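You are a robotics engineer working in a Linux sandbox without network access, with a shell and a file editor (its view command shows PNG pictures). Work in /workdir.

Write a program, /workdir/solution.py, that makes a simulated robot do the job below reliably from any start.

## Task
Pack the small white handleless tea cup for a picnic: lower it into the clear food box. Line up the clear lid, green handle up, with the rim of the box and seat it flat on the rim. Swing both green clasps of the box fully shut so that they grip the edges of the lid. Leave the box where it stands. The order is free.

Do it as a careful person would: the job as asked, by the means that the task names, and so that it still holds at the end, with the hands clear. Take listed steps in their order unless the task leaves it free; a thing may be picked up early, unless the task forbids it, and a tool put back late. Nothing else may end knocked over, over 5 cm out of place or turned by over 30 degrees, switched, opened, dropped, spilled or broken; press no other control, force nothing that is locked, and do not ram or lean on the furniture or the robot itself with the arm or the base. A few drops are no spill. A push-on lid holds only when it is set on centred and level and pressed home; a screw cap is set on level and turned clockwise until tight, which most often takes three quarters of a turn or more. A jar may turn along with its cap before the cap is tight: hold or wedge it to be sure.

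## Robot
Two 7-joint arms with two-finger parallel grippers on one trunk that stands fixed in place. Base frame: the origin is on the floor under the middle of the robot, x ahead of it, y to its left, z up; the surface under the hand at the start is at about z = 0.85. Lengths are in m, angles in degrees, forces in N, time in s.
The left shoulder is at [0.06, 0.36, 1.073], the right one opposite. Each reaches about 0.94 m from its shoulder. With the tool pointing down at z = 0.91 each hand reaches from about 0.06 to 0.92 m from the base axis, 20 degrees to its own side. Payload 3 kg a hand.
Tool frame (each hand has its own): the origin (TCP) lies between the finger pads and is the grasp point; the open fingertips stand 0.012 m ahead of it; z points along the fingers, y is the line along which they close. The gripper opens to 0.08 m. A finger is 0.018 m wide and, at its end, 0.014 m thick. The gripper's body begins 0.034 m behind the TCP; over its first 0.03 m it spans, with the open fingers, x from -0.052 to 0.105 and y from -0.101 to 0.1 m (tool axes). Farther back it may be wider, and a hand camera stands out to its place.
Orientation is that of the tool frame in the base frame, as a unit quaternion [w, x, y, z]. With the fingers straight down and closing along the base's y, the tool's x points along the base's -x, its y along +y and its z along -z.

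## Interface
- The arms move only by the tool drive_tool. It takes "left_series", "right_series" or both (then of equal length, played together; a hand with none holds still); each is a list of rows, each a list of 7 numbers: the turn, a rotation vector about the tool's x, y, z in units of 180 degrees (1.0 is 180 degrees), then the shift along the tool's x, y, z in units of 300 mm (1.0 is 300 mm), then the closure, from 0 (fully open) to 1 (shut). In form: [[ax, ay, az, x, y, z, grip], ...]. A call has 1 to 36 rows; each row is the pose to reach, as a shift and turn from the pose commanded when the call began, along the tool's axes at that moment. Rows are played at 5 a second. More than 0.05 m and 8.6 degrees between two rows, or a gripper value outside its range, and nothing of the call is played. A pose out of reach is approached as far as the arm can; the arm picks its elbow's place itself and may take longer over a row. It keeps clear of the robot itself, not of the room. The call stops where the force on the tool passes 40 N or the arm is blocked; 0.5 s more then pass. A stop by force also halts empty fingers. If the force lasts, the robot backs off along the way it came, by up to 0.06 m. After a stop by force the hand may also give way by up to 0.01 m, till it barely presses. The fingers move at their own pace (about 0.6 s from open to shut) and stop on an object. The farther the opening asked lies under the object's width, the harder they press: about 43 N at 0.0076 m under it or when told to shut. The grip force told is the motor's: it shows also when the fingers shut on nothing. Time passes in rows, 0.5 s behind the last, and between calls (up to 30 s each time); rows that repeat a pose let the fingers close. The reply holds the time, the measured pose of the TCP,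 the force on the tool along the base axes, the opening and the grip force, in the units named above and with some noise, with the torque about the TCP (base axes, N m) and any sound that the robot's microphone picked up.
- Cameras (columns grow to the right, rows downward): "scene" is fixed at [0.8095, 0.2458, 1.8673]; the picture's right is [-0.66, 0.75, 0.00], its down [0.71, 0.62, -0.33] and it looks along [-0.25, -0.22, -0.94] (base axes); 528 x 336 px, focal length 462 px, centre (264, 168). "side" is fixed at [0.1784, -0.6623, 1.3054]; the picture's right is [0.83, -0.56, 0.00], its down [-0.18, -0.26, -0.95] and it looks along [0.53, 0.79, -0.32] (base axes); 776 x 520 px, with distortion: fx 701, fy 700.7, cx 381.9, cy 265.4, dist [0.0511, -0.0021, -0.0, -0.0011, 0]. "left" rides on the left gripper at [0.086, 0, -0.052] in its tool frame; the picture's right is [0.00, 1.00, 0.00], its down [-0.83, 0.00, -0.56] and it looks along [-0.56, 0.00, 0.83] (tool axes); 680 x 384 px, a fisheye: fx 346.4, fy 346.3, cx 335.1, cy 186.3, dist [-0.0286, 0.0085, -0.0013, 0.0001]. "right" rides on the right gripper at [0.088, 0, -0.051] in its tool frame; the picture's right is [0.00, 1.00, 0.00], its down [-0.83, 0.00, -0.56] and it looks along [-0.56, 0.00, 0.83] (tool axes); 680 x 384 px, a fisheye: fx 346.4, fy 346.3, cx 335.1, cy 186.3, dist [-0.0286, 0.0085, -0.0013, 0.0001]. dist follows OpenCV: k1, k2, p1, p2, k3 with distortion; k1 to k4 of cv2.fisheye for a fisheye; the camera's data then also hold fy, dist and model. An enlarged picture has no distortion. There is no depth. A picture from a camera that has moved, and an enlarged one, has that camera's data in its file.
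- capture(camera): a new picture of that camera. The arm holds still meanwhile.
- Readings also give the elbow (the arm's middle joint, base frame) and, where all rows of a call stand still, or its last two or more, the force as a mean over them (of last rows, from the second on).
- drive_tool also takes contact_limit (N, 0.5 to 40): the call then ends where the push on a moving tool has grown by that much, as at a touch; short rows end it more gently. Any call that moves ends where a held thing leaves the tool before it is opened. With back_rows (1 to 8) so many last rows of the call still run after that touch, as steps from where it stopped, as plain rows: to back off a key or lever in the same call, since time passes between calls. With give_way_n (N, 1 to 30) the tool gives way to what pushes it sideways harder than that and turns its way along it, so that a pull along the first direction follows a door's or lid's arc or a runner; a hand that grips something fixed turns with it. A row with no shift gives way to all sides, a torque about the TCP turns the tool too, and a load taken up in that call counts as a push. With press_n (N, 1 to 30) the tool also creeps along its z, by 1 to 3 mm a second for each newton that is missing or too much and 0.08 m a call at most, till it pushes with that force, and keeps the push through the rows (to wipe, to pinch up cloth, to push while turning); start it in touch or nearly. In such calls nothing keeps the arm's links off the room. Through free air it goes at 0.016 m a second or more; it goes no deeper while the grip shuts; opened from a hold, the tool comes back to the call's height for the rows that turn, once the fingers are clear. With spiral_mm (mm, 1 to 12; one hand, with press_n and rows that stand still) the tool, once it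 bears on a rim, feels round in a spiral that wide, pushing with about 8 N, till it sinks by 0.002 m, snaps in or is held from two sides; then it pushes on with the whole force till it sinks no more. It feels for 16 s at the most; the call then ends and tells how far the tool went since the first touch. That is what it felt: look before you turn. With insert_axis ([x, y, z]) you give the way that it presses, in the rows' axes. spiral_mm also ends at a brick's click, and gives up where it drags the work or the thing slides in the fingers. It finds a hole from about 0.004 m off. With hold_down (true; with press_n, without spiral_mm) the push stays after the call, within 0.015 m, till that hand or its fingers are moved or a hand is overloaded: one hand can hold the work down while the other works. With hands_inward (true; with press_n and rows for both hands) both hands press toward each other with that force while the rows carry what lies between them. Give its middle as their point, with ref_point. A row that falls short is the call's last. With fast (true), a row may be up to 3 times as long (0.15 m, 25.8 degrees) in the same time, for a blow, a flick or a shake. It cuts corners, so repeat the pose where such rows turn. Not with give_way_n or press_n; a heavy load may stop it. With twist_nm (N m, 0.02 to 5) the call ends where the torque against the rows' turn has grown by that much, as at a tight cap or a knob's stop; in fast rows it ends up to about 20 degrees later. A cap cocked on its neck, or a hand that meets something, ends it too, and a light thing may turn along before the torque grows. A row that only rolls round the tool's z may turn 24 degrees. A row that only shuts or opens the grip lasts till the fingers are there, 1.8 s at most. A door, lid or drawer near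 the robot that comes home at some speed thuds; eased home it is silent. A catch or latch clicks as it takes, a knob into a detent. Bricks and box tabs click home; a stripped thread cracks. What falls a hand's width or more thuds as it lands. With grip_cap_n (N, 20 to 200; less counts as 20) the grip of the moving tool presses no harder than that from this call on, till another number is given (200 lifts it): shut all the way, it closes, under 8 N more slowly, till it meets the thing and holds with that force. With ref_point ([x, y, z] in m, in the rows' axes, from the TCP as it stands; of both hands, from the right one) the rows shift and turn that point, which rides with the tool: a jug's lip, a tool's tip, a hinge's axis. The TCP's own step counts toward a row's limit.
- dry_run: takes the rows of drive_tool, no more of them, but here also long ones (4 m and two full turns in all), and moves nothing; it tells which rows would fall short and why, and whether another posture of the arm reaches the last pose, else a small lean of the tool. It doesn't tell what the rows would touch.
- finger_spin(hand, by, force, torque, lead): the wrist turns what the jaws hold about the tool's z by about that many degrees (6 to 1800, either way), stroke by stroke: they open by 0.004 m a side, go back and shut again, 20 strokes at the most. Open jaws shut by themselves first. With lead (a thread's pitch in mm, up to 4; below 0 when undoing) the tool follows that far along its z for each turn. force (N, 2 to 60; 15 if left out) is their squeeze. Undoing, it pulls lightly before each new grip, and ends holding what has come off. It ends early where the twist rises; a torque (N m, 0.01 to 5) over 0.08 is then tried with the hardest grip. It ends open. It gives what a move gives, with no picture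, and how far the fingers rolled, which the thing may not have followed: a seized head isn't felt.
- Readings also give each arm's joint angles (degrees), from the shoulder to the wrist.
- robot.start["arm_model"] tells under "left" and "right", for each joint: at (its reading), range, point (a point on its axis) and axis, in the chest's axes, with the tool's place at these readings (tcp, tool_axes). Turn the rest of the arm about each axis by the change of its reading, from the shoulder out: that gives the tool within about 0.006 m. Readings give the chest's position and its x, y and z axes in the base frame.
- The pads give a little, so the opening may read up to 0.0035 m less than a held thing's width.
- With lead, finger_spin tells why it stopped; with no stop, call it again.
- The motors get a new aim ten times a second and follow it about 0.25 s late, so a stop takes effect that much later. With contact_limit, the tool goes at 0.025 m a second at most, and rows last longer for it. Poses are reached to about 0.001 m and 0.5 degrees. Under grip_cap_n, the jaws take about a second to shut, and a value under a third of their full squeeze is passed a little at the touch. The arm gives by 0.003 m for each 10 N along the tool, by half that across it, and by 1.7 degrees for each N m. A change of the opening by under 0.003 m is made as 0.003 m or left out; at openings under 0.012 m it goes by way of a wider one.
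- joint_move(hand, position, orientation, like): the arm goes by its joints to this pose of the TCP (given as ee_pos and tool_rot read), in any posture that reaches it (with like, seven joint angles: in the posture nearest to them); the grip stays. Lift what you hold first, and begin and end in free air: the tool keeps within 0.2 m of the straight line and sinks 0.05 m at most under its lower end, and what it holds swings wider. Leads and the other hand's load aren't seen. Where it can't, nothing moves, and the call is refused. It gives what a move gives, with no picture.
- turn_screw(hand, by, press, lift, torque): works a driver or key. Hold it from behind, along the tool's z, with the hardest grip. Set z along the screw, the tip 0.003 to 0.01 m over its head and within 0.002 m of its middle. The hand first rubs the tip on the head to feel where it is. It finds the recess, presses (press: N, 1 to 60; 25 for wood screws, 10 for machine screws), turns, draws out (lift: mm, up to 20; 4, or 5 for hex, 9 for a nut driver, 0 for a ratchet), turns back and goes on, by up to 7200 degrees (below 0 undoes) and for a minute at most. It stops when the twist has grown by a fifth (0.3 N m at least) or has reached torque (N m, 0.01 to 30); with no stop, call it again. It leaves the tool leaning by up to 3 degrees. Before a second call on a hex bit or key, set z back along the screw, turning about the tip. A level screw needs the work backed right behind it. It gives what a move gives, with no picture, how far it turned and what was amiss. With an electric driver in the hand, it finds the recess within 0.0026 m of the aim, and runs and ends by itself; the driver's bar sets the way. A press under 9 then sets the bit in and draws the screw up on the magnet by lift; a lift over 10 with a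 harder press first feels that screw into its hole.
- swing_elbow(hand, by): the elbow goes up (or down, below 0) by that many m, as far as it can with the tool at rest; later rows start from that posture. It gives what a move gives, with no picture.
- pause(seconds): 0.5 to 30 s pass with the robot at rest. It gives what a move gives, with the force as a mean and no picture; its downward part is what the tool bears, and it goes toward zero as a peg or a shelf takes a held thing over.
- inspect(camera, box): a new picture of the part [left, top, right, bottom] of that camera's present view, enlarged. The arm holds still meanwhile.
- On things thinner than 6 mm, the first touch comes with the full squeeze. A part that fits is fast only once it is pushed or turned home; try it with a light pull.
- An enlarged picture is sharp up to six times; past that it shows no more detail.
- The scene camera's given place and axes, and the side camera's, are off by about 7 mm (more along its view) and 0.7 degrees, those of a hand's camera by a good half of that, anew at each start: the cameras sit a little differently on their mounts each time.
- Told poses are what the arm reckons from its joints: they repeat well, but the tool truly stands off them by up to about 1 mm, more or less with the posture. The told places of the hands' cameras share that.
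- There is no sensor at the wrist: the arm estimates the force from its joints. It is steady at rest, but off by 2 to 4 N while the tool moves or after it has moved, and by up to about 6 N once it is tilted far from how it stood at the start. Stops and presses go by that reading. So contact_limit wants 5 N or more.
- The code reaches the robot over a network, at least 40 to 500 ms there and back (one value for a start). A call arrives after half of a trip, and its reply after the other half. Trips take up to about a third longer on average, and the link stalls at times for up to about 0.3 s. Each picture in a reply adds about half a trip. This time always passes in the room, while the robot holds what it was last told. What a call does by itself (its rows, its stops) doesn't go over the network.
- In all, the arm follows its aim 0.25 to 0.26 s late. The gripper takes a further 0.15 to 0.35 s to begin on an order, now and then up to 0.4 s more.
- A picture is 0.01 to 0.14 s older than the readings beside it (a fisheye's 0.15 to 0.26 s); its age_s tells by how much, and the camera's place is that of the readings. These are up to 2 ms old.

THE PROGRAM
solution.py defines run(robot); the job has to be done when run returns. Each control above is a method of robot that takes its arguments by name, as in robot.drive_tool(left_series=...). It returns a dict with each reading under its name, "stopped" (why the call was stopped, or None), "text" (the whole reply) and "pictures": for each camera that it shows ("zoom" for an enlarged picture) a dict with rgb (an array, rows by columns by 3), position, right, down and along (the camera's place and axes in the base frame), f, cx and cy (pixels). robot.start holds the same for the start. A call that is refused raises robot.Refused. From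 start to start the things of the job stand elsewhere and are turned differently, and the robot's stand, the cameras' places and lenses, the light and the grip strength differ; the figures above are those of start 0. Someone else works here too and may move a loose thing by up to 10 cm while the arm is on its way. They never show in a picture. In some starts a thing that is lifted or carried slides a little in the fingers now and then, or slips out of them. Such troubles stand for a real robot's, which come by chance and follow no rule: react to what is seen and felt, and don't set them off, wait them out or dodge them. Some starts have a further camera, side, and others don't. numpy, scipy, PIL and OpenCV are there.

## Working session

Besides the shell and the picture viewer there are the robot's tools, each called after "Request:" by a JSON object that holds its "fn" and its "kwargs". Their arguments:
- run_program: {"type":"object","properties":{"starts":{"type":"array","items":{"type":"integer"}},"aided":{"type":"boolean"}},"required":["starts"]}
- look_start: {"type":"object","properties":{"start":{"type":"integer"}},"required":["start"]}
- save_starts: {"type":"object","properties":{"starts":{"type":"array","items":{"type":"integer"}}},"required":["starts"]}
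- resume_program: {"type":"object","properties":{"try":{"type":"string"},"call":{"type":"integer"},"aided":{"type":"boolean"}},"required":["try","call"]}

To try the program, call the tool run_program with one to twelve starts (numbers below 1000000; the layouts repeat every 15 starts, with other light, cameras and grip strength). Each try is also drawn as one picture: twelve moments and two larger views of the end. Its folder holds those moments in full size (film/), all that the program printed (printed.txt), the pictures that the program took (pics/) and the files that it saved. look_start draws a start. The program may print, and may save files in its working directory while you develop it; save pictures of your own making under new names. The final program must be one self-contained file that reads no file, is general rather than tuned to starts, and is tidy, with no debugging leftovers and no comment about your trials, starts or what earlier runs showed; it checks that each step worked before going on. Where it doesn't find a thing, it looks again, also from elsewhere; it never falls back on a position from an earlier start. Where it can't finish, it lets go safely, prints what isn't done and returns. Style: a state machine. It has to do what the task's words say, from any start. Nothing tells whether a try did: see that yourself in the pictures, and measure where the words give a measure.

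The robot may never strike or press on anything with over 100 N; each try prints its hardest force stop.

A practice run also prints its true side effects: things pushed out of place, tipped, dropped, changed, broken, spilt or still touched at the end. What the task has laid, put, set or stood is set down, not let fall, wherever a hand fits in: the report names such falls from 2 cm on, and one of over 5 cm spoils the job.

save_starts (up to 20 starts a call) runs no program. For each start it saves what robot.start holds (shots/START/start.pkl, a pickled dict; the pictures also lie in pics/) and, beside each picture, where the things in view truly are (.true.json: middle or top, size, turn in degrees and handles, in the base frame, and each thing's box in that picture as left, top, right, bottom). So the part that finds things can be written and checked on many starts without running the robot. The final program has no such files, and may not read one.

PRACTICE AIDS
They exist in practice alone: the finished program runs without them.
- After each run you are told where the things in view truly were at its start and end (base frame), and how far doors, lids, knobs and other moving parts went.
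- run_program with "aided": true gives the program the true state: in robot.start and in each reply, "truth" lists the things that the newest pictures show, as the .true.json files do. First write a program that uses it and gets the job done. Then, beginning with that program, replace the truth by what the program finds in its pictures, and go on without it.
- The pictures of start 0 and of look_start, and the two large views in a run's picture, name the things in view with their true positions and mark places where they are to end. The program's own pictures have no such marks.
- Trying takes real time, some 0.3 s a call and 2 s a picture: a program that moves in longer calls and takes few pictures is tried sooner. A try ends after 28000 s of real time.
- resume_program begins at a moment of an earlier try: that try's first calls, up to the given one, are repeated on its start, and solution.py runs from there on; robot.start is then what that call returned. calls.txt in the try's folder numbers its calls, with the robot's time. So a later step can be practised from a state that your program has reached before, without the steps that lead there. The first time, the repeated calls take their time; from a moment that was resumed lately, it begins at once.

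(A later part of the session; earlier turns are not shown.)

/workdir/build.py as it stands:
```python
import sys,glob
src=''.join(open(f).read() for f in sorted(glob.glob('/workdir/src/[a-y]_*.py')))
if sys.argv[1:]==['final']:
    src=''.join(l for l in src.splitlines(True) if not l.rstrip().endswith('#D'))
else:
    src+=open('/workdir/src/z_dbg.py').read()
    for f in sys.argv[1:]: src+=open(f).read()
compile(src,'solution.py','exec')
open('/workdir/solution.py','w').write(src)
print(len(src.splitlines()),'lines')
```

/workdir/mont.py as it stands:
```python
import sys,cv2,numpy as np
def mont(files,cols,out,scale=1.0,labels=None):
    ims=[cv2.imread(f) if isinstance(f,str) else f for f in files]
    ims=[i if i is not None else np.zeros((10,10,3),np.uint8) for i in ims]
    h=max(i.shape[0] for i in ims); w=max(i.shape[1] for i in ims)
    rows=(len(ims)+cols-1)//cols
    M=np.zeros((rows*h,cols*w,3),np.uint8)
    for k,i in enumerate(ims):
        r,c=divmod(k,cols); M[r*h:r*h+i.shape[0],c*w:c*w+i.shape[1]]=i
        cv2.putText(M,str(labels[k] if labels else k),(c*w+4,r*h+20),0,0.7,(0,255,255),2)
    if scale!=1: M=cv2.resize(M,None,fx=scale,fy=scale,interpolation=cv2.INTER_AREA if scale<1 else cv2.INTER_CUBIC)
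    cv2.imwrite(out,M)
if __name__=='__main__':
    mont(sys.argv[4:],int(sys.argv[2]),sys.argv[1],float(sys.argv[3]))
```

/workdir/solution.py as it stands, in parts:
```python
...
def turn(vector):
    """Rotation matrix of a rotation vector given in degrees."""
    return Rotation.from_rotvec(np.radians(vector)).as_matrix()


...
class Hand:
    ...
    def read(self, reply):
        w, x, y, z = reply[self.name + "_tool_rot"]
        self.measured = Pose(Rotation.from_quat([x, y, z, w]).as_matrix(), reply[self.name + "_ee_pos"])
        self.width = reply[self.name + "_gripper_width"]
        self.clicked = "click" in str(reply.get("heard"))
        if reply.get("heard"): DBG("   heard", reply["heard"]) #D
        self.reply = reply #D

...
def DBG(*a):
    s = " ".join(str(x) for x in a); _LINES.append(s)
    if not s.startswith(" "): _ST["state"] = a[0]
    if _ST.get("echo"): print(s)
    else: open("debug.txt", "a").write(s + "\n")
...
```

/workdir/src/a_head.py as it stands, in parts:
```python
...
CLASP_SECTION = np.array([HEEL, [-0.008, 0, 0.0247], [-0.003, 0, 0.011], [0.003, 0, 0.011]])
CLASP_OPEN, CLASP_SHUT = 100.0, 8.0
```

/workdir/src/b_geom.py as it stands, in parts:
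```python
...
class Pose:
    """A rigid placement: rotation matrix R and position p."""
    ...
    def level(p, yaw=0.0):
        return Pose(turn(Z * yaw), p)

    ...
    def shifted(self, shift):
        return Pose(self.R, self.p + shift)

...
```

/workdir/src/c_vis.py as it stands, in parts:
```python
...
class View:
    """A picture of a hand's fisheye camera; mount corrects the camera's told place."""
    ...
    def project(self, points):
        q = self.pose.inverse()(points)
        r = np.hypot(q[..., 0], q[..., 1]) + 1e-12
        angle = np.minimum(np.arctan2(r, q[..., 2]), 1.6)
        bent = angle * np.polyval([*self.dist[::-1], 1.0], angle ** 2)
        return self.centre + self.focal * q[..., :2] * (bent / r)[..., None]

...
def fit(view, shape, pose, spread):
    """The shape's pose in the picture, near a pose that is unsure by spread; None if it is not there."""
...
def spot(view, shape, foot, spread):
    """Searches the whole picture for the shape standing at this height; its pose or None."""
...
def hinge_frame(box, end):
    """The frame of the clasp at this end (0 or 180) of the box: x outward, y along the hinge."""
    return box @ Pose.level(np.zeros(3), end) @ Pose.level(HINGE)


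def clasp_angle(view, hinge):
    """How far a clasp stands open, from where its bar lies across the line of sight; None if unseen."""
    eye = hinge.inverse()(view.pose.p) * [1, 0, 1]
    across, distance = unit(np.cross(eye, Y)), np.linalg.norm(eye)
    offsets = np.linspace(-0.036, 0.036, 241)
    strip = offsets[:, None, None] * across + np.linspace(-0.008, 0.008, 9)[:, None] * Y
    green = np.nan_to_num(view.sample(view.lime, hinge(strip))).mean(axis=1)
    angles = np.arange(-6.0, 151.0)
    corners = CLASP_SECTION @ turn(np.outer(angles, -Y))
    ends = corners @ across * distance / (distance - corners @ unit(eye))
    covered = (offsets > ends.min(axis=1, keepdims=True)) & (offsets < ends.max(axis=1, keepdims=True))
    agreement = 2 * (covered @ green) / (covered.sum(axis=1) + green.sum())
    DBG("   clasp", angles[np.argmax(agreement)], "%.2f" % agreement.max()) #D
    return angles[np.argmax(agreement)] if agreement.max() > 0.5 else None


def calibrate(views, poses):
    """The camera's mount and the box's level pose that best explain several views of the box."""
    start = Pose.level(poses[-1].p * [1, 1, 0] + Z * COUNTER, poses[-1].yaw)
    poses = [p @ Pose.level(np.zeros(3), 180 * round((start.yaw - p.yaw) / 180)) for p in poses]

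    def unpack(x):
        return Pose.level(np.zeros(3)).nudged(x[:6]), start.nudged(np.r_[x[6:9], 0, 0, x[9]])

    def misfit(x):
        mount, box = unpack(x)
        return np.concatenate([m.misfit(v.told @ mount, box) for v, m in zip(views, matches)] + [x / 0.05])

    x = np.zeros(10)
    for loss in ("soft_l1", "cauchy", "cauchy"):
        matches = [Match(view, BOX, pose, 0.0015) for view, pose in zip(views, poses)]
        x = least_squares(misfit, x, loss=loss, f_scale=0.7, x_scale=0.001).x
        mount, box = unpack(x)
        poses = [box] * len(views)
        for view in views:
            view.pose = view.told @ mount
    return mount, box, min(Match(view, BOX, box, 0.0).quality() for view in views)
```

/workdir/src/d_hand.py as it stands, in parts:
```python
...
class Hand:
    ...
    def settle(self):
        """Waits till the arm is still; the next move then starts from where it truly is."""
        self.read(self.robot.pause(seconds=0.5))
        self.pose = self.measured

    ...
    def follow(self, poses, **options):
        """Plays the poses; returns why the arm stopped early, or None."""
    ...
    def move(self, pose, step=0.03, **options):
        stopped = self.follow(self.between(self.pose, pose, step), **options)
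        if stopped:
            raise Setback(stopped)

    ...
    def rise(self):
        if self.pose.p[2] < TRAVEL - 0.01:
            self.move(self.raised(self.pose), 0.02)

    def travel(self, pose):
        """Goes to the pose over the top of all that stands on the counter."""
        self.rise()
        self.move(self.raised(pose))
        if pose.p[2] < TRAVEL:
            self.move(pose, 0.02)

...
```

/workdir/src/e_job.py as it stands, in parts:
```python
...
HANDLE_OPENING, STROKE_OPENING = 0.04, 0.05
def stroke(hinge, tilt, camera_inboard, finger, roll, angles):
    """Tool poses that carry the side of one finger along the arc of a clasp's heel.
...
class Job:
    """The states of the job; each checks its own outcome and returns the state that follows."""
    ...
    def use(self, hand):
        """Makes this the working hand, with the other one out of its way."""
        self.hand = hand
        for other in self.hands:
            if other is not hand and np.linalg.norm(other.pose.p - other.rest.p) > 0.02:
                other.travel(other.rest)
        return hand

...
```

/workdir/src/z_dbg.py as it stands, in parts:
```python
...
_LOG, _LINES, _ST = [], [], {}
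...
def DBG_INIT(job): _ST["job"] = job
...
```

```bash
cd /workdir; cat > dev/show.py <<'E'
import sys,pickle,cv2,numpy as np
sys.path.insert(0,'/workdir')
from mont import mont
def load(run): 
    L=pickle.load(open(f'/workdir/runs/{run}/log.pkl','rb'))
    for l in L: l['c']=dict(l['c'],rgb=cv2.imdecode(l['c']['rgb'],1))
    return L
if __name__=='__main__':
    L=load(sys.argv[1]); ims=[]
    for k in sys.argv[2:]:
        im=L[int(k)]['c']['rgb'][...,::-1].copy(); cv2.putText(im,f"{k} {L[int(k)]['tag']}",(5,20),0,0.6,(0,0,255),2); ims.append(im)
    mont(ims,2,'/tmp/m.png',1.0)
E
python3 dev/show.py 014_start1 0 2 13 14 15 9; cut -c1-260 runs/014_start4/debug.txt | sed -n 22,200p
```

```text
   fit box q 0.81 green 1.00 [631.8 179.6 848.7] yaw 177.19 tilt 0.24 moved [ 0.1 -0.5 -0.3]
   calib left [-1.6 -2.  -1.6] [-0.3  0.2  0.1] [630.7 180.4 849.2] 177.17654630874742 q 0.61
find cup 40.4
  look#9 left t 44.4  cup [0.635, 0.311, 0.885] 112.0 0; box [0.632, 0.18, 0.891] 87.0 0; lid [0.563, -0.075, 0.869] 140.0 0; clasp 100.0; clasp 100.0;
   cup 1.31 [635.  310.  849.2]
pick cup 44.4
   chose left cost 7.84 strain 0.05 spare 0.167 twist [-85, -85, -30] yaw -135 lean 16 []
  look#10 left t 52.1  cup [0.635, 0.311, 0.885] 112.0 0; box [0.632, 0.18, 0.891] 87.0 0; lid [0.563, -0.075, 0.869] 140.0 0; clasp 100.0; clasp 100.0;
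   cup 1.29 [635.  310.  849.2]
   width 0.0612
place cup 59.0
  look#11 left t 61.9  cup [0.632, 0.181, 0.992] 154.0 0; box [0.632, 0.18, 0.891] 87.0 0; lid [0.563, -0.075, 0.869] 140.0 0; clasp 100.0; clasp 100.0;
   fit box q 0.46 green 1.00 [630.9 180.7 849.5] yaw 177.24 tilt 0.01 moved [0.2 0.3 0.3]
   stop stopped in row 12 (left hand): the force on the tool changed by as much as was asked; the commanded pose now l [631.  181.2 916.7] [-0.1, 0.5, -0.3]
   landed True [0.1 0.5 0.2]
check cup 72.9
  look#12 left t 76.1  cup [0.631, 0.181, 0.889] 154.0 0; box [0.632, 0.18, 0.891] 87.0 0; lid [0.563, -0.075, 0.869] 140.0 0; clasp 100.0; clasp 100.0;
   fit box q 0.81 green 1.00 [630.8 180.8 849.3] yaw 177.22 tilt 0.15 moved [-0.2  0.1 -0.2]
   cup 1.24 [630.  180.  853.3]
find lid 76.1
  look#13 right t 82.8  cup [0.631, 0.181, 0.889] 154.0 0; box [0.632, 0.18, 0.891] 87.0 0; lid [0.563, -0.075, 0.869] 140.0 0; clasp 100.0; clasp 100.0;
   spot lid 1.05
   fit lid q 0.67 green 1.00 [563.3 -74.6 847.8] yaw 49.93 tilt 0.38 moved [ 0.8  0.4 -1.5]
pick lid 82.8
   chose right cost 78.12 strain 0.09 spare 0.050 twist [-24, -24, -92] yaw 50 lean 14 []
  look#14 right t 90.1  cup [0.631, 0.181, 0.889] 154.0 0; box [0.632, 0.18, 0.891] 87.0 0; lid [0.563, -0.075, 0.869] 140.0 0; clasp 100.0; clasp 100.0;
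   fit lid q 0.69 green 1.00 [562.4 -74.8 848.3] yaw 49.82 tilt 0.33 moved [-0.9 -0.2  0.5]
  look#15 right t 94.8  cup [0.631, 0.181, 0.889] 154.0 0; box [0.632, 0.18, 0.891] 87.0 0; lid [0.563, -0.075, 0.869] 140.0 0; clasp 100.0; clasp 100.0;
   fit lid q 0.64 green 0.75 [562.2 -74.9 848.7] yaw 49.87 tilt 0.29 moved [-0.2 -0.1  0.4]
   width 0.0057
  look#16 right t 97.4  cup [0.631, 0.181, 0.889] 154.0 0; box [0.632, 0.18, 0.891] 87.0 0; lid [0.563, -0.075, 0.869] 140.0 0; clasp 100.0; clasp 100.0;
   fit lid q 0.64 green 0.70 [562.5 -75.1 848.6] yaw 49.77 tilt 0.27 moved [ 0.2 -0.2 -0.2]
seat lid 99.8
  look#17 right t 104.5  cup [0.631, 0.181, 0.889] 154.0 0; box [0.632, 0.18, 0.891] 87.0 0; lid [0.631, 0.18, 0.988] 87.0 0; clasp 100.0; clasp 100.0;
   fit lid q 0.56 green 0.55 [630.3 180.7 968. ] yaw -2.62 tilt 0.12 moved [ 0.1 -0.1  0.3]
   fit box q 0.32 green 0.11 [634.2 180.6 848.5] yaw 177.05 tilt 0.47 moved [ 3.4 -0.1 -0.8]
   spot box 0.35
  look#18 right t 110.5  cup [0.631, 0.181, 0.889] 154.0 0; box [0.632, 0.18, 0.891] 87.0 0; lid [0.604, 0.152, 1.046] 179.0 17; clasp 100.0; clasp 100.0;
   fit box q 0.60 green 0.04 [631.4 179.4 849.3] yaw 177.17 tilt 0.11 moved [ 0.6 -1.4 -0. ]
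  look#19 right t 114.9  cup [0.631, 0.181, 0.889] 154.0 0; box [0.632, 0.18, 0.891] 87.0 0; lid [0.632, 0.179, 0.988] 88.0 0; clasp 100.0; clasp 100.0;
   fit lid q 0.60 green 0.54 [631.5 179.7 967.6] yaw -2.52 tilt 0.07 moved [-0.1  0.2 -0. ]
   fit box q 0.44 green 0.13 [632.  180.5 848.7] yaw 177.09 tilt 0.16 moved [ 0.6  1.1 -0.5]
  look#20 right t 117.5  cup [0.631, 0.181, 0.889] 154.0 0; box [0.632, 0.18, 0.891] 87.0 0; lid [0.632, 0.179, 0.961] 87.0 0; clasp 100.0; clasp 100.0;
   fit lid q 0.58 green 0.48 [631.1 180.  940.6] yaw -3.05 tilt 0.08 moved [-0.4 -0.1  0.1]
   align [ 0.2  0.4 -0.3] [-0.2  0.1  0.2]
   align [-0.6  0.2  0.3] [ 0.1 -0.4 -0. ]
   align [ 0.5 -0.3 -0.9] [-0.2  0.3 -0.3]
   align [0.1 0.  0.5] [-0.2  0.1  0.2]
   stop stopped in row 11 (right hand): the force on the tool changed by as much as was asked; the commanded pose now  [621.9 181.7 956.9] [0.4, 0.4, 0.8]
   landed True [0.4 0.4 0.3] yaw -0.19 [0.4, 0.1, 0.6]
check box 132.2
  look#21 right t 136.4  cup [0.632, 0.181, 0.889] 154.0 0; box [0.632, 0.18, 0.891] 87.0 0; lid [0.633, 0.181, 0.947] 87.0 0; clasp 100.0; clasp 100.0;
   fit covered q 0.66 green 1.00 [632.4 180.1 849.1] yaw 177.10 tilt 0.14 moved [ 0.4 -0.4  0.4]
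   clasp 105.0 0.93
   clasp 32.0 0.98
shut clasp 136.4
   chose right cost 0.04 strain 0.04 spare 0.098 twist [80, 80, 82] yaw 177 lean 22 [0, [22, True, 1, 0]]
   at clasp [-0.1 -0.2 -0.4]
   step
   step
   step
   heard click
   step
check box 155.6
  look#22 right t 159.8  cup [0.639, 0.181, 0.889] 154.0 0; box [0.64, 0.18, 0.891] 87.0 0; lid [0.64, 0.18, 0.947] 87.0 0; clasp 0.1; clasp 100.1;
   fit covered q 0.56 green 1.00 [639.6 179.8 849.1] yaw 177.03 tilt 0.29 moved [ 7.2 -0.3 -0. ]
   clasp 1.0 0.90
   clasp 34.0 0.98
shut clasp 159.8
   chose left cost 41.99 strain 0.00 spare 0.039 twist [54, 54, 54] yaw -4 lean 15 [180, [8, True, -1, -12]]
  look#23 left t 170.1  cup [0.639, 0.181, 0.889] 154.0 0; box [0.64, 0.18, 0.891] 87.0 0; lid [0.64, 0.18, 0.947] 87.0 0; clasp 0.1; clasp 100.1;
   fit covered q 0.55 green 1.00 [639.3 181.2 848.9] yaw 177.01 tilt 0.22 moved [-0.4  1.4 -0.2]
   stop stopped in row 12 (left hand): the force on the tool changed by as much as was asked; the commanded pose now l [765.5 202.3 922.7] [-0.3, 0.8, -0.2]
check box 181.2
  look#24 left t 185.2  cup [0.639, 0.181, 0.889] 154.0 0; box [0.64, 0.18, 0.891] 87.0 0; lid [0.64, 0.18, 0.947] 87.0 0; clasp 0.1; clasp 100.1;
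   fit covered q 0.51 green 1.00 [639.1 181.  848.9] yaw 177.04 tilt 0.26 moved [-0.2 -0.2  0.1]
   clasp 138.0 0.97
   clasp 104.0 0.97
shut clasp 185.2
   chose right cost 0.24 strain 0.04 spare 0.093 twist [80, 81, 82] yaw 177 lean 22 [0, [22, True, 1, 0]]
  look#25 right t 196.2  cup [0.639, 0.181, 0.889] 154.0 0; box [0.64, 0.18, 0.891] 87.0 0; lid [0.64, 0.18, 0.947] 87.0 0; clasp 0.1; clasp 100.1;
   fit covered q 0.56 green 1.00 [639.9 179.9 849. ] yaw 176.95 tilt 0.27 moved [ 0.8 -1.1  0.1]
   at clasp [ 0.4 -0.4  0.7]
   step
   step
   step
   step
   step
   step
   step
check box 217.6
  look#26 right t 221.7  cup [0.651, 0.18, 0.889] 154.0 0; box [0.652, 0.179, 0.891] 87.0 0; lid [0.652, 0.18, 0.947] 87.0 0; clasp 0.0; clasp 100.1;
   fit covered q 0.55 green 1.00 [651.6 179.4 849. ] yaw 176.72 tilt 0.31 moved [11.7 -0.5  0. ]
   clasp 1.0 0.90
   clasp 31.0 0.94
shut clasp 221.7
   chose left cost 49.52 strain 0.31 spare 0.027 twist [53, 54, 54] yaw -4 lean 15 [180, [8, True, -1, -12]]
  look#27 left t 232.4  cup [0.651, 0.18, 0.889] 154.0 0; box [0.652, 0.179, 0.891] 87.0 0; lid [0.652, 0.18, 0.947] 87.0 0; clasp 0.0; clasp 100.1;
   fit covered q 0.52 green 1.00 [650.8 180.4 849. ] yaw 176.79 tilt 0.30 moved [-0.9  1.1 -0. ]
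   stop stopped in row 5 (left hand): the force on the tool changed by as much as was asked; the commanded pose now li [777.6 201.1 965.4] [1.3, 0.4, 1.9]
check box 240.8
  look#28 left t 244.8  cup [0.651, 0.18, 0.889] 154.0 0; box [0.652, 0.179, 0.891] 87.0 0; lid [0.652, 0.18, 0.947] 87.0 0; clasp 0.0; clasp 100.1;
   fit covered q 0.54 green 1.00 [651.  180.6 849.1] yaw 176.79 tilt 0.31 moved [0.3 0.1 0.1]
   clasp 140.0 0.97
   clasp 104.0 0.98
shut clasp 244.8
   chose right cost 0.25 strain 0.05 spare 0.086 twist [81, 81, 82] yaw 177 lean 22 [0, [22, True, 1, 0]]
  look#29 right t 255.2  cup [0.651, 0.18, 0.889] 154.0 0; box [0.652, 0.179, 0.891] 87.0 0; lid [0.652, 0.18, 0.947] 87.0 0; clasp 0.0; clasp 100.1;
   fit covered q 0.55 green 1.00 [651.7 179.3 848.6] yaw 176.84 tilt 0.25 moved [ 0.7 -1.2 -0.5]
   at clasp [ 0.4  1.  -0.6]
   step
   step
   step
   step
   step
   step
   step
check box 276.6
  look#30 right t 280.6  cup [0.662, 0.18, 0.889] 154.0 0; box [0.664, 0.178, 0.891] 87.0 0; lid [0.663, 0.179, 0.947] 87.0 0; clasp 0.0; clasp 100.2;
   fit covered q 0.55 green 1.00 [662.9 179.  848.9] yaw 176.67 tilt 0.19 moved [11.2 -0.4  0.3]
   clasp 1.0 0.91
   clasp 38.0 0.93
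shut clasp 280.6
   chose left cost 49.74 strain 1.03 spare 0.017 twist [53, 53, 54] yaw -4 lean 15 [180, [8, True, -1, -12]]
  look#31 left t 290.5  cup [0.662, 0.18, 0.889] 154.0 0; box [0.664, 0.178, 0.891] 87.0 0; lid [0.663, 0.179, 0.947] 87.0 0; clasp 0.0; clasp 100.2;
   fit covered q 0.55 green 1.00 [662.4 179.9 849. ] yaw 176.63 tilt 0.22 moved [-0.5  1.   0.1]
   stop stopped in row 6 (left hand): the force on the tool changed by as much as was asked; the commanded pose now li [788.6 200.7 963.8] [1.7, 1.0, 1.1]
check box 299.2
  look#32 left t 303.3  cup [0.662, 0.18, 0.889] 154.0 0; box [0.664, 0.178, 0.891] 87.0 0; lid [0.663, 0.179, 0.947] 87.0 0; clasp 0.0; clasp 100.2;
   fit covered q 0.56 green 0.99 [662.5 179.8 848.9] yaw 176.70 tilt 0.20 moved [ 0.  -0.2 -0.1]
   clasp 140.0 0.97
   clasp 101.0 0.98
shut clasp 303.3
   chose right cost 0.25 strain 0.05 spare 0.079 twist [81, 82, 83] yaw 177 lean 22 [0, [22, True, 1, 0]]
  look#33 right t 313.7  cup [0.662, 0.18, 0.889] 154.0 0; box [0.664, 0.178, 0.891] 87.0 0; lid [0.663, 0.179, 0.947] 87.0 0; clasp 0.0; clasp 100.2;
   fit covered q 0.54 green 1.00 [663.1 178.7 848.9] yaw 176.37 tilt 0.25 moved [ 0.7 -1.   0. ]
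   at clasp [ 0.4 -0.1  0. ]
   step
   step
   step
   step
   step
   step
   step
check box 335.3
  look#34 right t 339.4  cup [0.672, 0.179, 0.889] 153.0 0; box [0.674, 0.178, 0.891] 86.0 0; lid [0.674, 0.179, 0.947] 86.0 0; clasp -0.0; clasp 88.8;
   fit covered q 0.54 green 1.00 [673.3 178.1 848.8] yaw 176.21 tilt 0.26 moved [10.2 -0.6 -0.1]
   clasp 1.0 0.90
   clasp 40.0 0.96
shut clasp 339.4
   chose left cost 46.03 strain 2.14 spare 0.006 twist [53, 53, 53] yaw -5 lean 15 [180, [8, True, -1, -12]]
  look#35 left t 349.4  cup [0.672, 0.179, 0.889] 153.0 0; box [0.674, 0.178, 0.891] 86.0 0; lid [0.674, 0.179, 0.947] 86.0 0; clasp -0.0; clasp 88.8;
   fit covered q 0.54 green 1.00 [672.5 179.1 849.3] yaw 176.15 tilt 0.23 moved [-0.8  1.   0.4]
   stop stopped in row 5 (left hand): the force on the tool changed by as much as was asked; the commanded pose now li [798.9 198.3 963.3] [1.2, 1.5, 0.9]
check box 357.9
  look#36 left t 362.1  cup [0.672, 0.179, 0.889] 153.0 0; box [0.674, 0.178, 0.891] 86.0 0; lid [0.674, 0.179, 0.947] 86.0 0; clasp -0.0; clasp 88.8;
   fit covered q 0.54 green 1.00 [672.5 179.2 849.1] yaw 176.16 tilt 0.21 moved [ 0.   0.1 -0.2]
   clasp 140.0 0.97
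   clasp 97.0 0.97
shut clasp 362.1
   chose right cost 0.25 strain 0.05 spare 0.072 twist [81, 82, 83] yaw 176 lean 22 [0, [22, True, 1, 0]]
  look#37 right t 372.9  cup [0.672, 0.179, 0.889] 153.0 0; box [0.674, 0.178, 0.891] 86.0 0; lid [0.674, 0.179, 0.947] 86.0 0; clasp -0.0; clasp 88.8;
   fit covered q 0.54 green 1.00 [672.9 178.1 848.8] yaw 176.13 tilt 0.20 moved [ 0.4 -1.1 -0.3]
   at clasp [ 0.6 -0.1 -0.3]
   step
   step
   step
   step
   step
   step
   step
```

View /tmp/m.png

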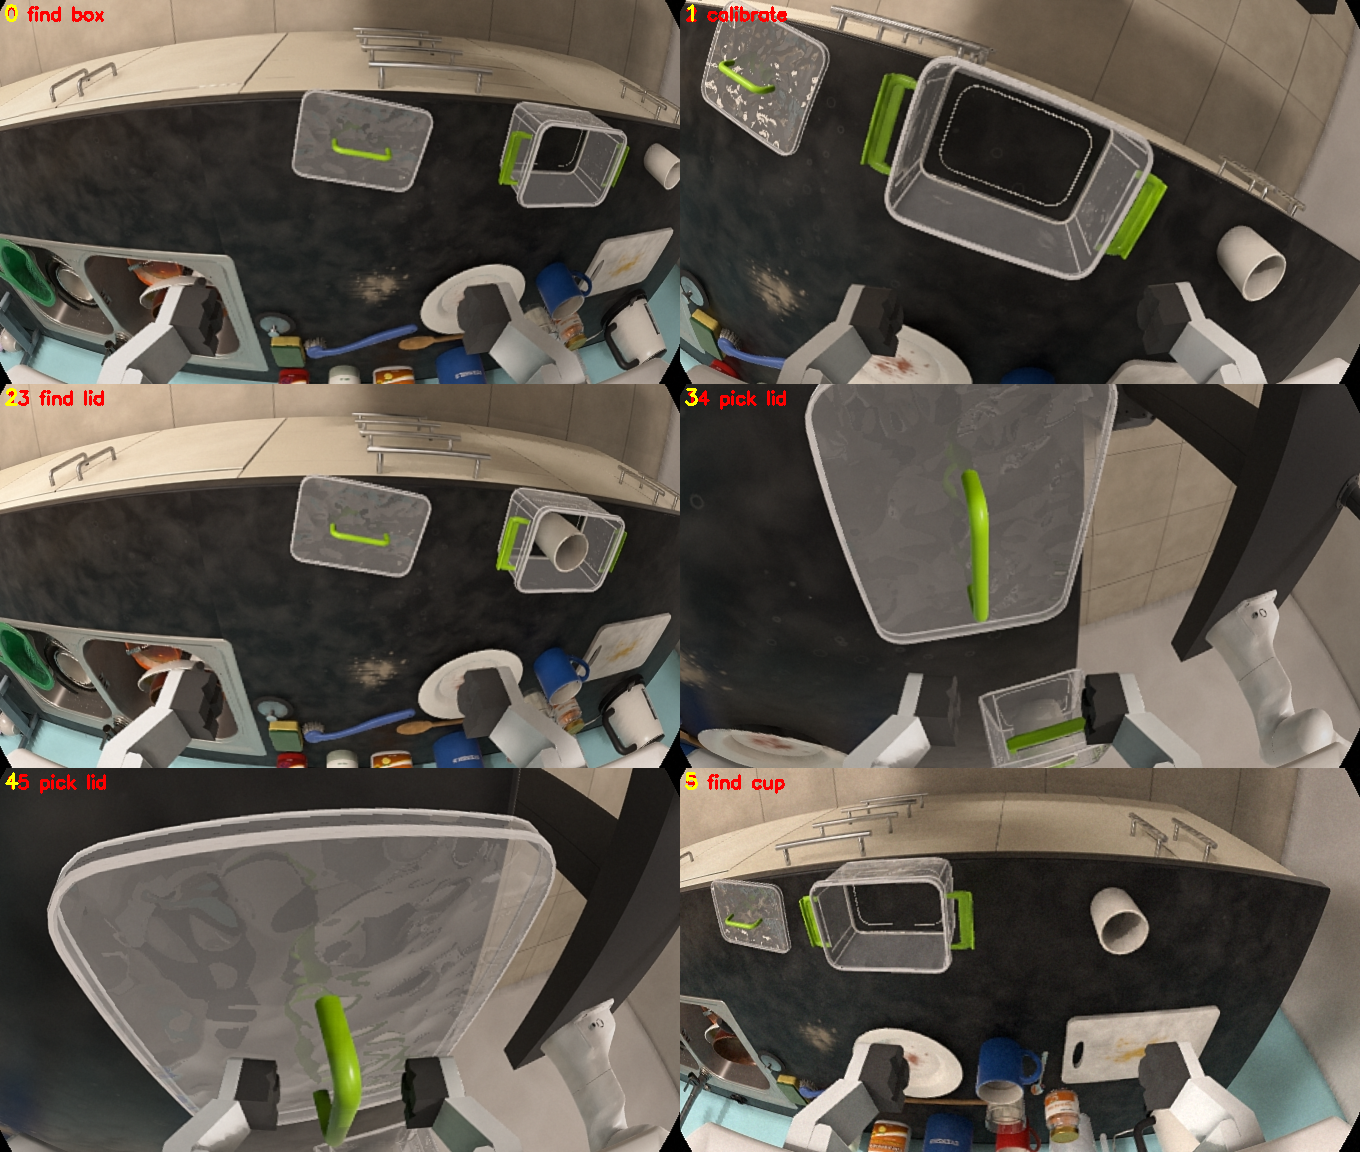

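```bash
cd /workdir; cat dev/e4.py; cat runs/014_start4/calls.txt | sed -n 85,135p | cut -c1-220; cat runs/014_start4/printed.txt
```

```text
def state(robot,tag,cam='side'):
    r=robot.capture(camera=cam)
    print(tag,'box',[(t['centre'],t['yaw'],t['tilt']) for t in things(r,'clear food box')],'lid',[(t['centre'],t['yaw'],t['tilt']) for t in things(r,'clear box lid')],'clasps',[t['now'] for t in things(r,'green box clasp')],[t['centre'] for t in things(r,'mug')])
    return r['pictures'][cam]
def clasp(b,robot,B,ang,tilt,side,cam_in,slope):
    a=np.radians(ang); u=np.array([np.cos(a),np.sin(a),0]); Z=np.array([0,0,1.]); v=np.cross(Z,u)
    piv=B+u*0.0865+Z*0.916
    h='left'
    R=down(ang,tilt) if cam_in else down(ang-180,-tilt)
    w=0.05; g=1-w/0.08
    sg=1 if cam_in else -1
    def at(s,z,d=0.005): return piv+u*s+Z*z-R@np.array([0.009*sg,side*(w/2+0.005),d])
    def heel(th): t=np.radians(th+7); return np.array([0.024*np.sin(t),0.024*np.cos(t)])
    s0,z0=heel(100)
    print('z axis',R[:,2],'start',at(s0,z0))
    b.go(h,at(s0+0.006,0.09),R,g=g)
    b.go(h,at(s0+0.006,z0),step=0.01,contact_limit=6); b.show('down',h)
    c=state(robot,'pre'); zoom_at(robot,'side',c,piv+u*0.03+Z*0.015,0.08)
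    robot.capture(camera=h)
    ex=0
    for grp in ((100,100,96,93,90),(85,80,75,70),(65,60,55,50),(45,40,35,30),(25,20,15,10),(7,5),(2,0),(-5,),(-10,)):
        way=[]
        for th in grp:
            s,z=heel(th)
            ex=slope*(heel(max(th,60))[1]-z0)
            way.append((at(s-ex,z),R,g))
        b.play({h:way})
        if 'heard' in b.last['text']: print(b.last['text'].splitlines()[-1:],b.last.get('heard'))
        c=state(robot,th)
        if th in (70,10): zoom_at(robot,'side',c,piv+u*0.01+Z*0.015,0.06); robot.capture(camera=h)
        if 'heard' in b.last['text']: break
    b.go(h,b.p[h]+u*0.005)
    b.go(h,b.p[h]+Z*0.1)
    r=robot.capture(camera=h)
    return np.array(things(r,'clear food box')[0]['centre'])*[1,1,0]
def run(robot):
    b=Bot(robot)
    B=np.array([0.632,0.18,0.0])
    B=clasp(b,robot,B,-3,8,-1,True,0.1)
    B=clasp(b,robot,B,177,15,-1,False,0.1)
85 117.6 s capture
86 118.7 s drive_tool
87 119.8 s pause
88 120.6 s drive_tool
89 121.7 s pause
90 122.5 s drive_tool
91 123.6 s pause
92 124.3 s drive_tool
93 125.4 s pause
94 128.3 s drive_tool
95 129.4 s pause
96 130.7 s drive_tool
97 132.2 s drive_tool
98 135.3 s drive_tool
99 136.4 s pause
100 136.4 s capture
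101 137.1 s dry_run
102 140.1 s drive_tool
103 141.3 s drive_tool
104 144.4 s drive_tool
105 145.5 s pause
106 150.3 s drive_tool
107 151.1 s drive_tool
108 151.9 s drive_tool
109 152.7 s drive_tool
110 153.4 s drive_tool
111 154.2 s drive_tool
112 155.6 s drive_tool
113 158.7 s drive_tool
114 159.8 s pause
115 159.9 s capture
116 165.0 s drive_tool
117 165.8 s drive_tool
118 165.9 s dry_run
119 169.0 s drive_tool
120 170.1 s pause
121 170.2 s capture
122 173.8 s drive_tool
123 175.0 s drive_tool
124 178.3 s drive_tool
125 179.4 s pause
126 181.2 s drive_tool
127 184.2 s drive_tool
128 185.2 s pause
129 185.3 s capture
130 189.4 s drive_tool
131 189.4 s dry_run
132 194.2 s drive_tool
133 195.1 s drive_tool
134 196.2 s pause
135 196.3 s capture
shut clasp: stopped in row 12 (left hand): the force on the tool changed by as much as was asked; the commanded pose now lies on the row's line, as far along as the tool got
shut clasp: stopped in row 5 (left hand): the force on the tool changed by as much as was asked; the commanded pose now lies on the row's line, as far along as the tool got
shut clasp: stopped in row 6 (left hand): the force on the tool changed by as much as was asked; the commanded pose now lies on the row's line, as far along as the tool got
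shut clasp: stopped in row 5 (left hand): the force on the tool changed by as much as was asked; the commanded pose now lies on the row's line, as far along as the tool got
Giving up at 'check box'. Not done: clasps.
```

```bash
cd /workdir; python3 dev/show.py 014_start4 21 22 23 24 17 18; python3 - <<'E'
import json
print(json.dumps(json.load(open('/workdir/shots/4/pics/000_scene.true.json')),indent=0)[:3000].replace('\n',' '))
E
```

```text
{ "time_s": 0.0, "things": [ { "name": "small tea cup", "centre": [ 0.635, 0.311, 0.885 ], "size": [ 0.062, 0.062, 0.07 ], "yaw": 112.0, "tilt": 0, "foot_top_z": [ 0.85, 0.92 ], "box": [ 161, 143, 194, 176 ] }, { "name": "clear food box", "centre": [ 0.632, 0.18, 0.891 ], "size": [ 0.118, 0.162, 0.083 ], "yaw": 87.0, "tilt": 0, "foot_top_z": [ 0.85, 0.933 ], "box": [ 198, 93, 274, 183 ] }, { "name": "clear box lid", "centre": [ 0.563, -0.075, 0.869 ], "size": [ 0.124, 0.168, 0.038 ], "yaw": 140.0, "tilt": 0, "foot_top_z": [ 0.85, 0.888 ], "box": [ 312, 99, 397, 170 ] }, { "name": "clear box", "top": [ 0.632, 0.18, 0.933 ], "size": [ 0.122, 0.166 ], "yaw": 87.0 }, { "name": "green box clasp", "centre": [ 0.529, 0.185, 0.913 ], "handles": [ [ 0.527, 0.185, 0.911 ] ], "moves": "turns", "axis": [ -0.05, -1.0, 0.0 ], "pivot": [ 0.546, 0.184, 0.916 ], "now": 100.0, "shut_open": [ 0.0, 150.0 ], "box": [ 231, 170, 268, 193 ] }, { "name": "green box clasp", "centre": [ 0.735, 0.175, 0.913 ], "handles": [ [ 0.737, 0.175, 0.911 ] ], "moves": "turns", "axis": [ 0.05, 1.0, 0.0 ], "pivot": [ 0.718, 0.176, 0.916 ], "now": 100.0, "shut_open": [ 0.0, 150.0 ], "box": [ 205, 84, 241, 106 ] }, { "name": "lunch plate", "centre": [ 0.85, -0.02, 0.862 ], "size": [ 0.22, 0.217, 0.025 ], "yaw": -90.0, "tilt": 0, "foot_top_z": [ 0.85, 0.875 ], "box": [ 239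, 0, 335, 71 ] } ] }
```

View /tmp/m.png

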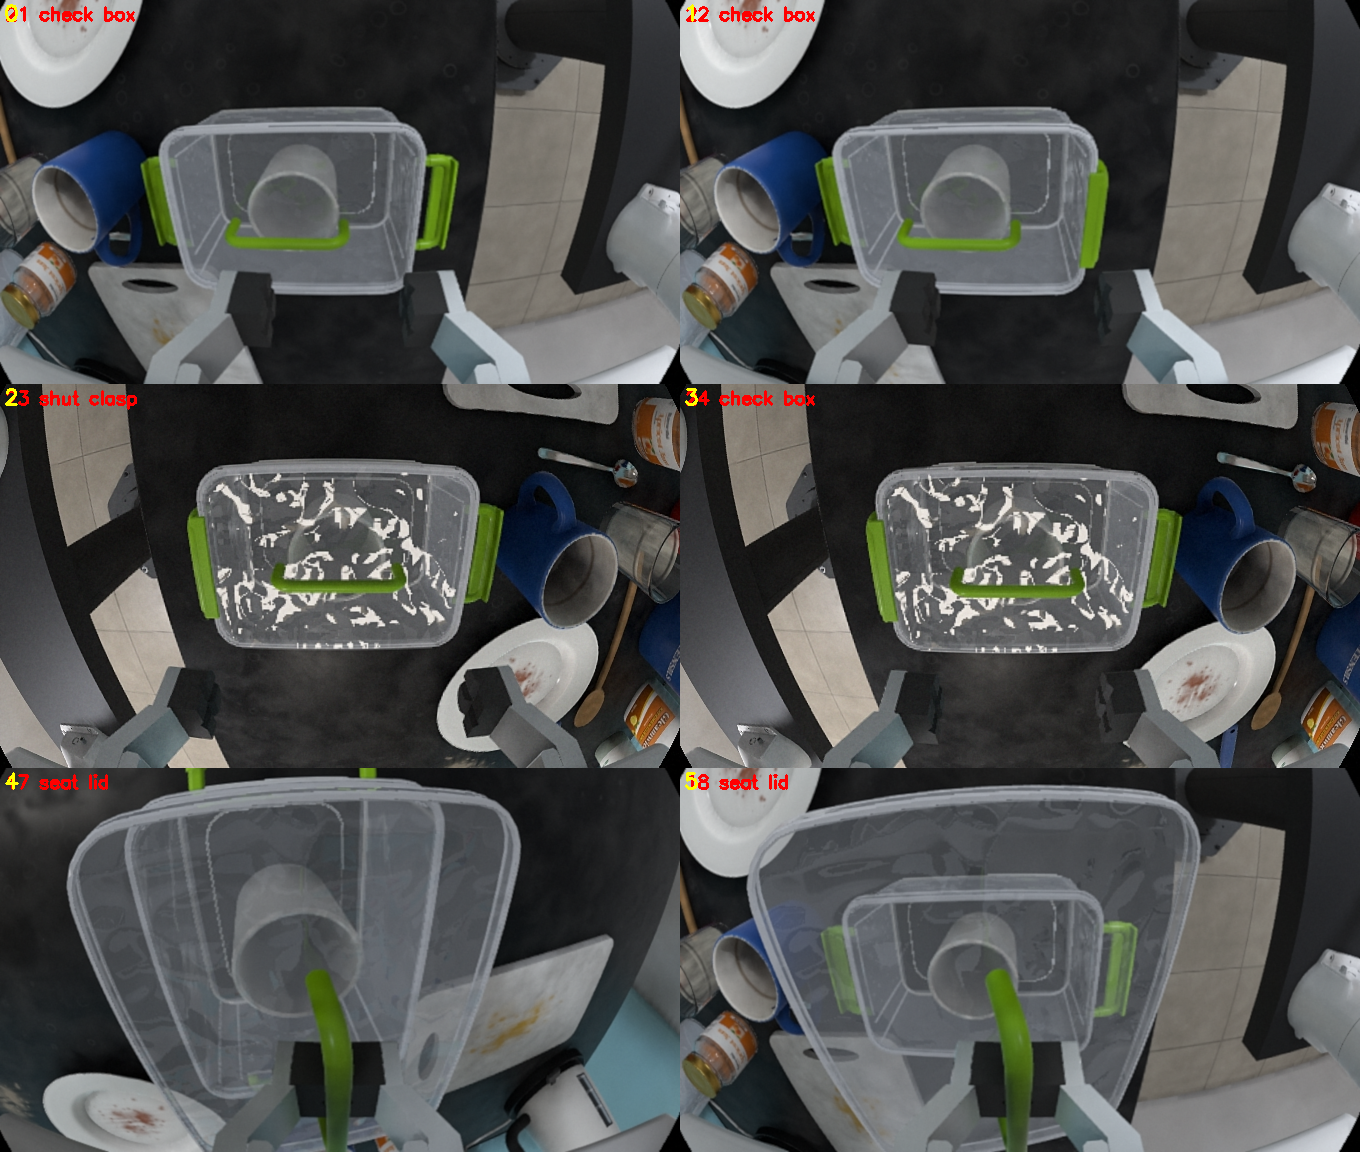

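```bash
cd /workdir; cat > dev/x_common.py <<'E'

def truth(robot, cam="side"):
    r = robot.capture(camera=cam)
    T = r["truth"]
    b = [t for t in T if t["name"] == "clear food box"][0]
    return b, [t for t in T if t["name"] == "green box clasp"], r
def state(robot, hand, tag, cam="scene"):
    b, c, r = truth(robot, cam)
    print(tag, "box", b["centre"], b["yaw"], b["tilt"], "clasps", [t["now"] for t in c], "F", hand.reply[hand.name + "_ft_force"], "click" if hand.clicked else "", "err", ((hand.measured.p - hand.pose.p) * 1e3).round(1))
    return b
def true_box(b):
    return Pose.level([b["centre"][0], b["centre"][1], 0.85], b["yaw"] + 90)
E
cat > dev/x1.py <<'E'

def do(robot, hand, box, end, style, down=0.0):
    hinge = hinge_frame(box, end)
    outward = hinge.R @ X * 0.005
    def P(angles): return [p.shifted(-Z * down * max(0, 30 - a)) for a, p in zip(angles, stroke(hinge, *style, angles))]
    hand.opening = STROKE_OPENING
    first = P([100])[0]
    hand.travel(first.shifted(outward + Z * 0.06))
    hand.move(first.shifted(outward), 0.005, contact_limit=7)
    hand.settle()
    state(robot, hand, "pre")
    for grp in ([100,100,96,93,90],[85,80,75,70,65,60],[55,50,45,40],[35,30],[25,20],[15],[10],[5],[0],[-5],[-10],[-15]):
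        hand.follow(P(grp), contact_limit=15)
        b = state(robot, hand, grp[-1])
        if hand.clicked: break
    hand.move(hand.pose.shifted(outward)); hand.rise()
    return true_box(b)
def run(robot):
    job = Job(robot); DBG_INIT(job); _ST["echo"] = True
    box = true_box(state(robot, job.right, "start"))
    box = do(robot, job.use(job.left), box, 180, (8, True, -1, 0))
    box = do(robot, job.use(job.right), box, 0, (22, True, 1, 0))
E
python3 build.py dev/x_common.py dev/x1.py
```

```text
978 lines
```

Request:
{"fn": "resume_program", "kwargs": {"try": "014_start4", "call": 100, "aided": true}}

```text
start 4: the program ran to its end; ended at 195 s after 57 calls; force stops 0; side effects: none; picture: runs/015_start4/film.png
truly, at the start (base frame, m): small tea cup middle [0.635, 0.311, 0.885], turned 112.0 degrees; clear food box middle [0.632, 0.18, 0.891], turned 87.0 degrees; clear box lid middle [0.563, -0.075, 0.869], turned 140.0 degrees; clear box top [0.632, 0.18, 0.933], turned 87.0 degrees; green box clasp middle [0.529, 0.185, 0.913], turned to 100.0 degrees (shut 0.0, open 150.0); green box clasp middle [0.735, 0.175, 0.913], turned to 100.0 degrees (shut 0.0, open 150.0); lunch plate middle [0.85, -0.02, 0.862], turned -90.0 degrees
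truly, at the end (base frame, m): small tea cup middle [0.627, 0.183, 0.889], turned 155.0 degrees; clear food box middle [0.627, 0.181, 0.891], turned 87.0 degrees; clear box lid middle [0.627, 0.182, 0.947], turned 87.0 degrees; clear box top [0.627, 0.181, 0.933], turned 87.0 degrees; green box clasp middle [0.541, 0.185, 0.932], turned to 0.1 degrees (shut 0.0, open 150.0); green box clasp middle [0.713, 0.177, 0.932], turned to 0.0 degrees (shut 0.0, open 150.0); mug middle [0.81, 0.18, 0.897], turned 110.0 degrees; plastic board middle [0.82, 0.43, 0.855], turned -88.0 degrees; teaspoon middle [0.89, 0.24, 0.857], turned -5.0 degrees; lunch plate middle [0.85, -0.02, 0.862], turned -90.0 degrees
truly, parts that move: green box clasp turns from 0 (shut) to 150 (open) degrees: 100 at the start, 100 to 100 on the way, 100 at the end; green box clasp turns from 0 (shut) to 150 (open) degrees: 100 at the start, 96.4 to 100 on the way, 96.4 at the end; top drawer unit drawer slides from 0 (shut) to 663 (open) mm: 0 at the start, 0 to 0 on the way, 0 at the end; kettle switch turns from 0 (shut) to 14 (open) degrees: 0 at the start, 0 to 0 on the way, 0 at the end; second drawer unit drawer slides from 0 (shut) to 663 (open) mm: 0 at the start, 0 to 0 on the way, 0 at the end; green box clasp turns from 0 (shut) to 150 (open) degrees: 100 at the start, 100 to 100 on the way, 100 at the end; green box clasp turns from 0 (shut) to 150 (open) degrees: 100.1 at the start, 100.1 to 100.1 on the way, 100.1 at the end; green box clasp turns from 0 (shut) to 150 (open) degrees: 100.1 at the start, 100.1 to 100.1 on the way, 100.1 at the end
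start box [0.632, 0.18, 0.891] 87.0 0 clasps [100.0, 100.0] F [-0.3, 0.7, -0.4]  err [0. 0. 0.]
pre box [0.632, 0.18, 0.891] 87.0 0 clasps [100.0, 100.0] F [1.4, 0.4, 0.0]  err [0. 0. 0.]
90 box [0.632, 0.18, 0.891] 87.0 0 clasps [100.1, 96.4] F [1.9, -0.1, -0.3]  err [-0.4 -0.2  0.8]
60 box [0.629, 0.18, 0.891] 87.0 0 clasps [100.1, 69.3] F [1.8, 1.2, -0.2]  err [ 0.2 -0.7  0.5]
40 box [0.627, 0.181, 0.891] 87.0 0 clasps [100.1, 53.1] F [1.4, 0.5, 0.0]  err [ 0.2 -0.4  0.5]
30 box [0.626, 0.181, 0.891] 88.0 0 clasps [100.1, 44.4] F [0.9, 0.7, 0.0]  err [-0.1  0.2  0.7]
20 box [0.625, 0.181, 0.891] 88.0 0 clasps [100.1, 34.3] F [0.8, 0.4, 0.3]  err [-0.4  0.7  0.3]
15 box [0.625, 0.181, 0.891] 88.0 0 clasps [100.1, 28.7] F [0.4, 0.1, -0.2]  err [-0.3  0.1  0.7]
10 box [0.625, 0.181, 0.891] 88.0 0 clasps [100.1, 23.4] F [1.0, 0.9, -1.0]  err [ 0.1 -0.1  0.5]
5 box [0.625, 0.181, 0.891] 88.0 0 clasps [100.1, 19.6] F [0.9, 1.3, -0.9]  err [-0.1 -0.5  0.6]
0 box [0.625, 0.181, 0.891] 88.0 0 clasps [100.1, 13.9] F [1.1, 0.4, -1.4]  err [-0.2  0.4 -0.1]
-5 box [0.625, 0.181, 0.891] 88.0 0 clasps [100.1, 7.8] F [0.9, 0.6, -1.2]  err [-0.5 -0.1 -0.4]
   heard click
-10 box [0.625, 0.181, 0.891] 88.0 0 clasps [100.1, 0.1] F [0.5, 1.0, -1.7] click err [-0.1  0.6  0.1]
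pre box [0.625, 0.181, 0.891] 88.0 0 clasps [100.1, 0.1] F [-0.4, 1.5, -0.7]  err [0. 0. 0.]
90 box [0.625, 0.181, 0.891] 88.0 0 clasps [92.0, 0.0] F [-0.5, 0.4, -0.9]  err [-0.3  0.   0.2]
60 box [0.627, 0.181, 0.891] 87.0 0 clasps [63.8, 0.0] F [-0.3, 1.2, -0.4]  err [-0.7 -0.6 -0.4]
40 box [0.627, 0.181, 0.891] 87.0 0 clasps [43.2, 0.0] F [-1.5, -0.2, -1.6]  err [-0.7 -0.1 -0.1]
30 box [0.627, 0.181, 0.891] 87.0 0 clasps [32.0, 0.0] F [0.4, 1.5, -0.7]  err [-0.2 -0.  -0.3]
20 box [0.627, 0.181, 0.891] 87.0 0 clasps [22.8, 0.0] F [-0.2, 0.8, -1.2]  err [-0.6 -0.3 -0.4]
15 box [0.627, 0.181, 0.891] 87.0 0 clasps [13.6, 0.0] F [-0.8, -0.2, -0.9]  err [-0.4 -0.  -0.1]
10 box [0.627, 0.181, 0.891] 87.0 0 clasps [9.6, 0.0] F [-1.1, 0.0, -0.8]  err [-0.7 -0.5 -0.3]
   heard click
5 box [0.627, 0.181, 0.891] 87.0 0 clasps [0.1, 0.0] F [-1.0, 0.4, -1.2] click err [-0.6 -0.2 -0.2]
```

```bash
cd /workdir; python3 - <<'E'
import re
p='src/c_vis.py'; s=open(p).read()
a=s.index('def clasp_angle'); b=s.index('def calibrate')
s=s[:a]+'''def clasp_angle(view, hinge):
    """How far a clasp stands open, from the outline of its bar; None if it is not seen."""
    bar = np.r_[CLASP_SECTION + Y * CLASP_WIDTH / 2, CLASP_SECTION - Y * CLASP_WIDTH / 2]
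    angles = np.arange(0.0, 151.0, 2.0)
    outlines = np.zeros((len(angles), *view.lime.shape), np.uint8)
    for outline, angle in zip(outlines, angles):
        corners = np.rint(16 * view.project(hinge(bar @ turn(-Y * angle)))).astype(np.int32)
        cv2.fillConvexPoly(outline, cv2.convexHull(corners), 1, shift=4)
    swept = outlines.any(axis=0)
    green, outlines = view.lime[swept], outlines[:, swept]
    agreement = 2 * (outlines @ green) / (outlines.sum(axis=1) + green.sum() + 1)
    DBG("   clasp", angles[np.argmax(agreement)], "%.2f" % agreement.max(), "shut %.2f" % agreement[:4].max(), "open %.2f" % agreement[15:].max()) #D
    return angles[np.argmax(agreement)] if agreement.max() > 0.5 else None


'''+s[b:]
open(p,'w').write(s)
p='src/a_head.py'; s=open(p).read()
s=s.replace("CLASP_OPEN, CLASP_SHUT = 100.0, 8.0","CLASP_WIDTH = 0.066\nCLASP_OPEN, CLASP_SHUT = 100.0, 8.0")
open(p,'w').write(s)
E
python3 build.py; cat > dev/t_clasp.py <<'E'
import sys; sys.path.insert(0,'/workdir'); sys.path.insert(0,'/workdir/dev')
import solution as S, numpy as np, cv2
from show import load
from mont import mont
S._ST['echo']=True
ims=[]
for run in sys.argv[1:]:
  for k,l in enumerate(load(run)):
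    if l['tag'] not in ('check box',): continue
    v=S.View(l['c'],S.Pose(*l['mount'])); box=S.Pose(*l['box'])
    S._ST['echo']=False
    box=S.fit(v,S.COVERED_BOX,box,S.STANDING) or S.spot(v,S.COVERED_BOX,box.p[2],S.STANDING)
    S._ST['echo']=True
    if not box: continue
    im=l['c']['rgb'][...,::-1].copy(); big=cv2.resize(im,None,fx=3,fy=3,interpolation=cv2.INTER_CUBIC)
    for end in (0,180):
        h=S.hinge_frame(box,end)
        t=[t['now'] for t in (l['truth'] or []) if t['name']=='green box clasp' and np.linalg.norm(np.array(t['pivot'])-h.p)<0.03]
        print(run,k,end,t,end=' '); a=S.clasp_angle(v,h)
        bar=np.r_[S.CLASP_SECTION+S.Y*0.033,S.CLASP_SECTION-S.Y*0.033]
        if t:
            c=(v.project(h(bar@S.turn(-S.Y*t[0])))+0.5)*3-0.5
            cv2.polylines(big,[cv2.convexHull(c.astype(np.int32))],True,(0,0,255),1)
        u=((v.project(h.p)+0.5)*3).astype(int); ims.append(cv2.getRectSubPix(big,(200,400),(float(u[0]),float(u[1]))))
mont(ims[:16],8,'/tmp/m.png',1.0)
E
cd /tmp; python3 /workdir/dev/t_clasp.py 014_start4
```

```text
944 lines
014_start4 21 0 [100.0]    clasp 104.0 0.90 shut 0.35 open 0.90
014_start4 21 180 [100.0]    clasp 98.0 0.89 shut 0.52 open 0.89
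014_start4 22 0 [0.1]    clasp 2.0 0.90 shut 0.90 open 0.69
014_start4 22 180 [100.1]    clasp 92.0 0.87 shut 0.51 open 0.87
014_start4 24 0 [0.1]    clasp 4.0 0.94 shut 0.94 open 0.79
014_start4 24 180 [100.1]    clasp 100.0 0.95 shut 0.51 open 0.95
014_start4 26 0 [0.0]    clasp 0.0 0.91 shut 0.91 open 0.57
014_start4 26 180 [100.1]    clasp 100.0 0.83 shut 0.52 open 0.83
014_start4 28 0 [0.0]    clasp 2.0 0.94 shut 0.94 open 0.78
014_start4 28 180 [100.1]    clasp 100.0 0.95 shut 0.50 open 0.95
014_start4 30 0 [0.0]    clasp 2.0 0.91 shut 0.91 open 0.51
014_start4 30 180 [100.2]    clasp 46.0 0.81 shut 0.50 open 0.81
014_start4 32 0 [0.0]    clasp 2.0 0.94 shut 0.94 open 0.79
014_start4 32 180 [100.2]    clasp 100.0 0.95 shut 0.50 open 0.95
014_start4 34 0 [-0.0]    clasp 0.0 0.91 shut 0.91 open 0.48
014_start4 34 180 [88.8]    clasp 52.0 0.87 shut 0.49 open 0.87
014_start4 36 0 [-0.0]    clasp 2.0 0.93 shut 0.93 open 0.80
014_start4 36 180 [88.8]    clasp 94.0 0.93 shut 0.46 open 0.93
```

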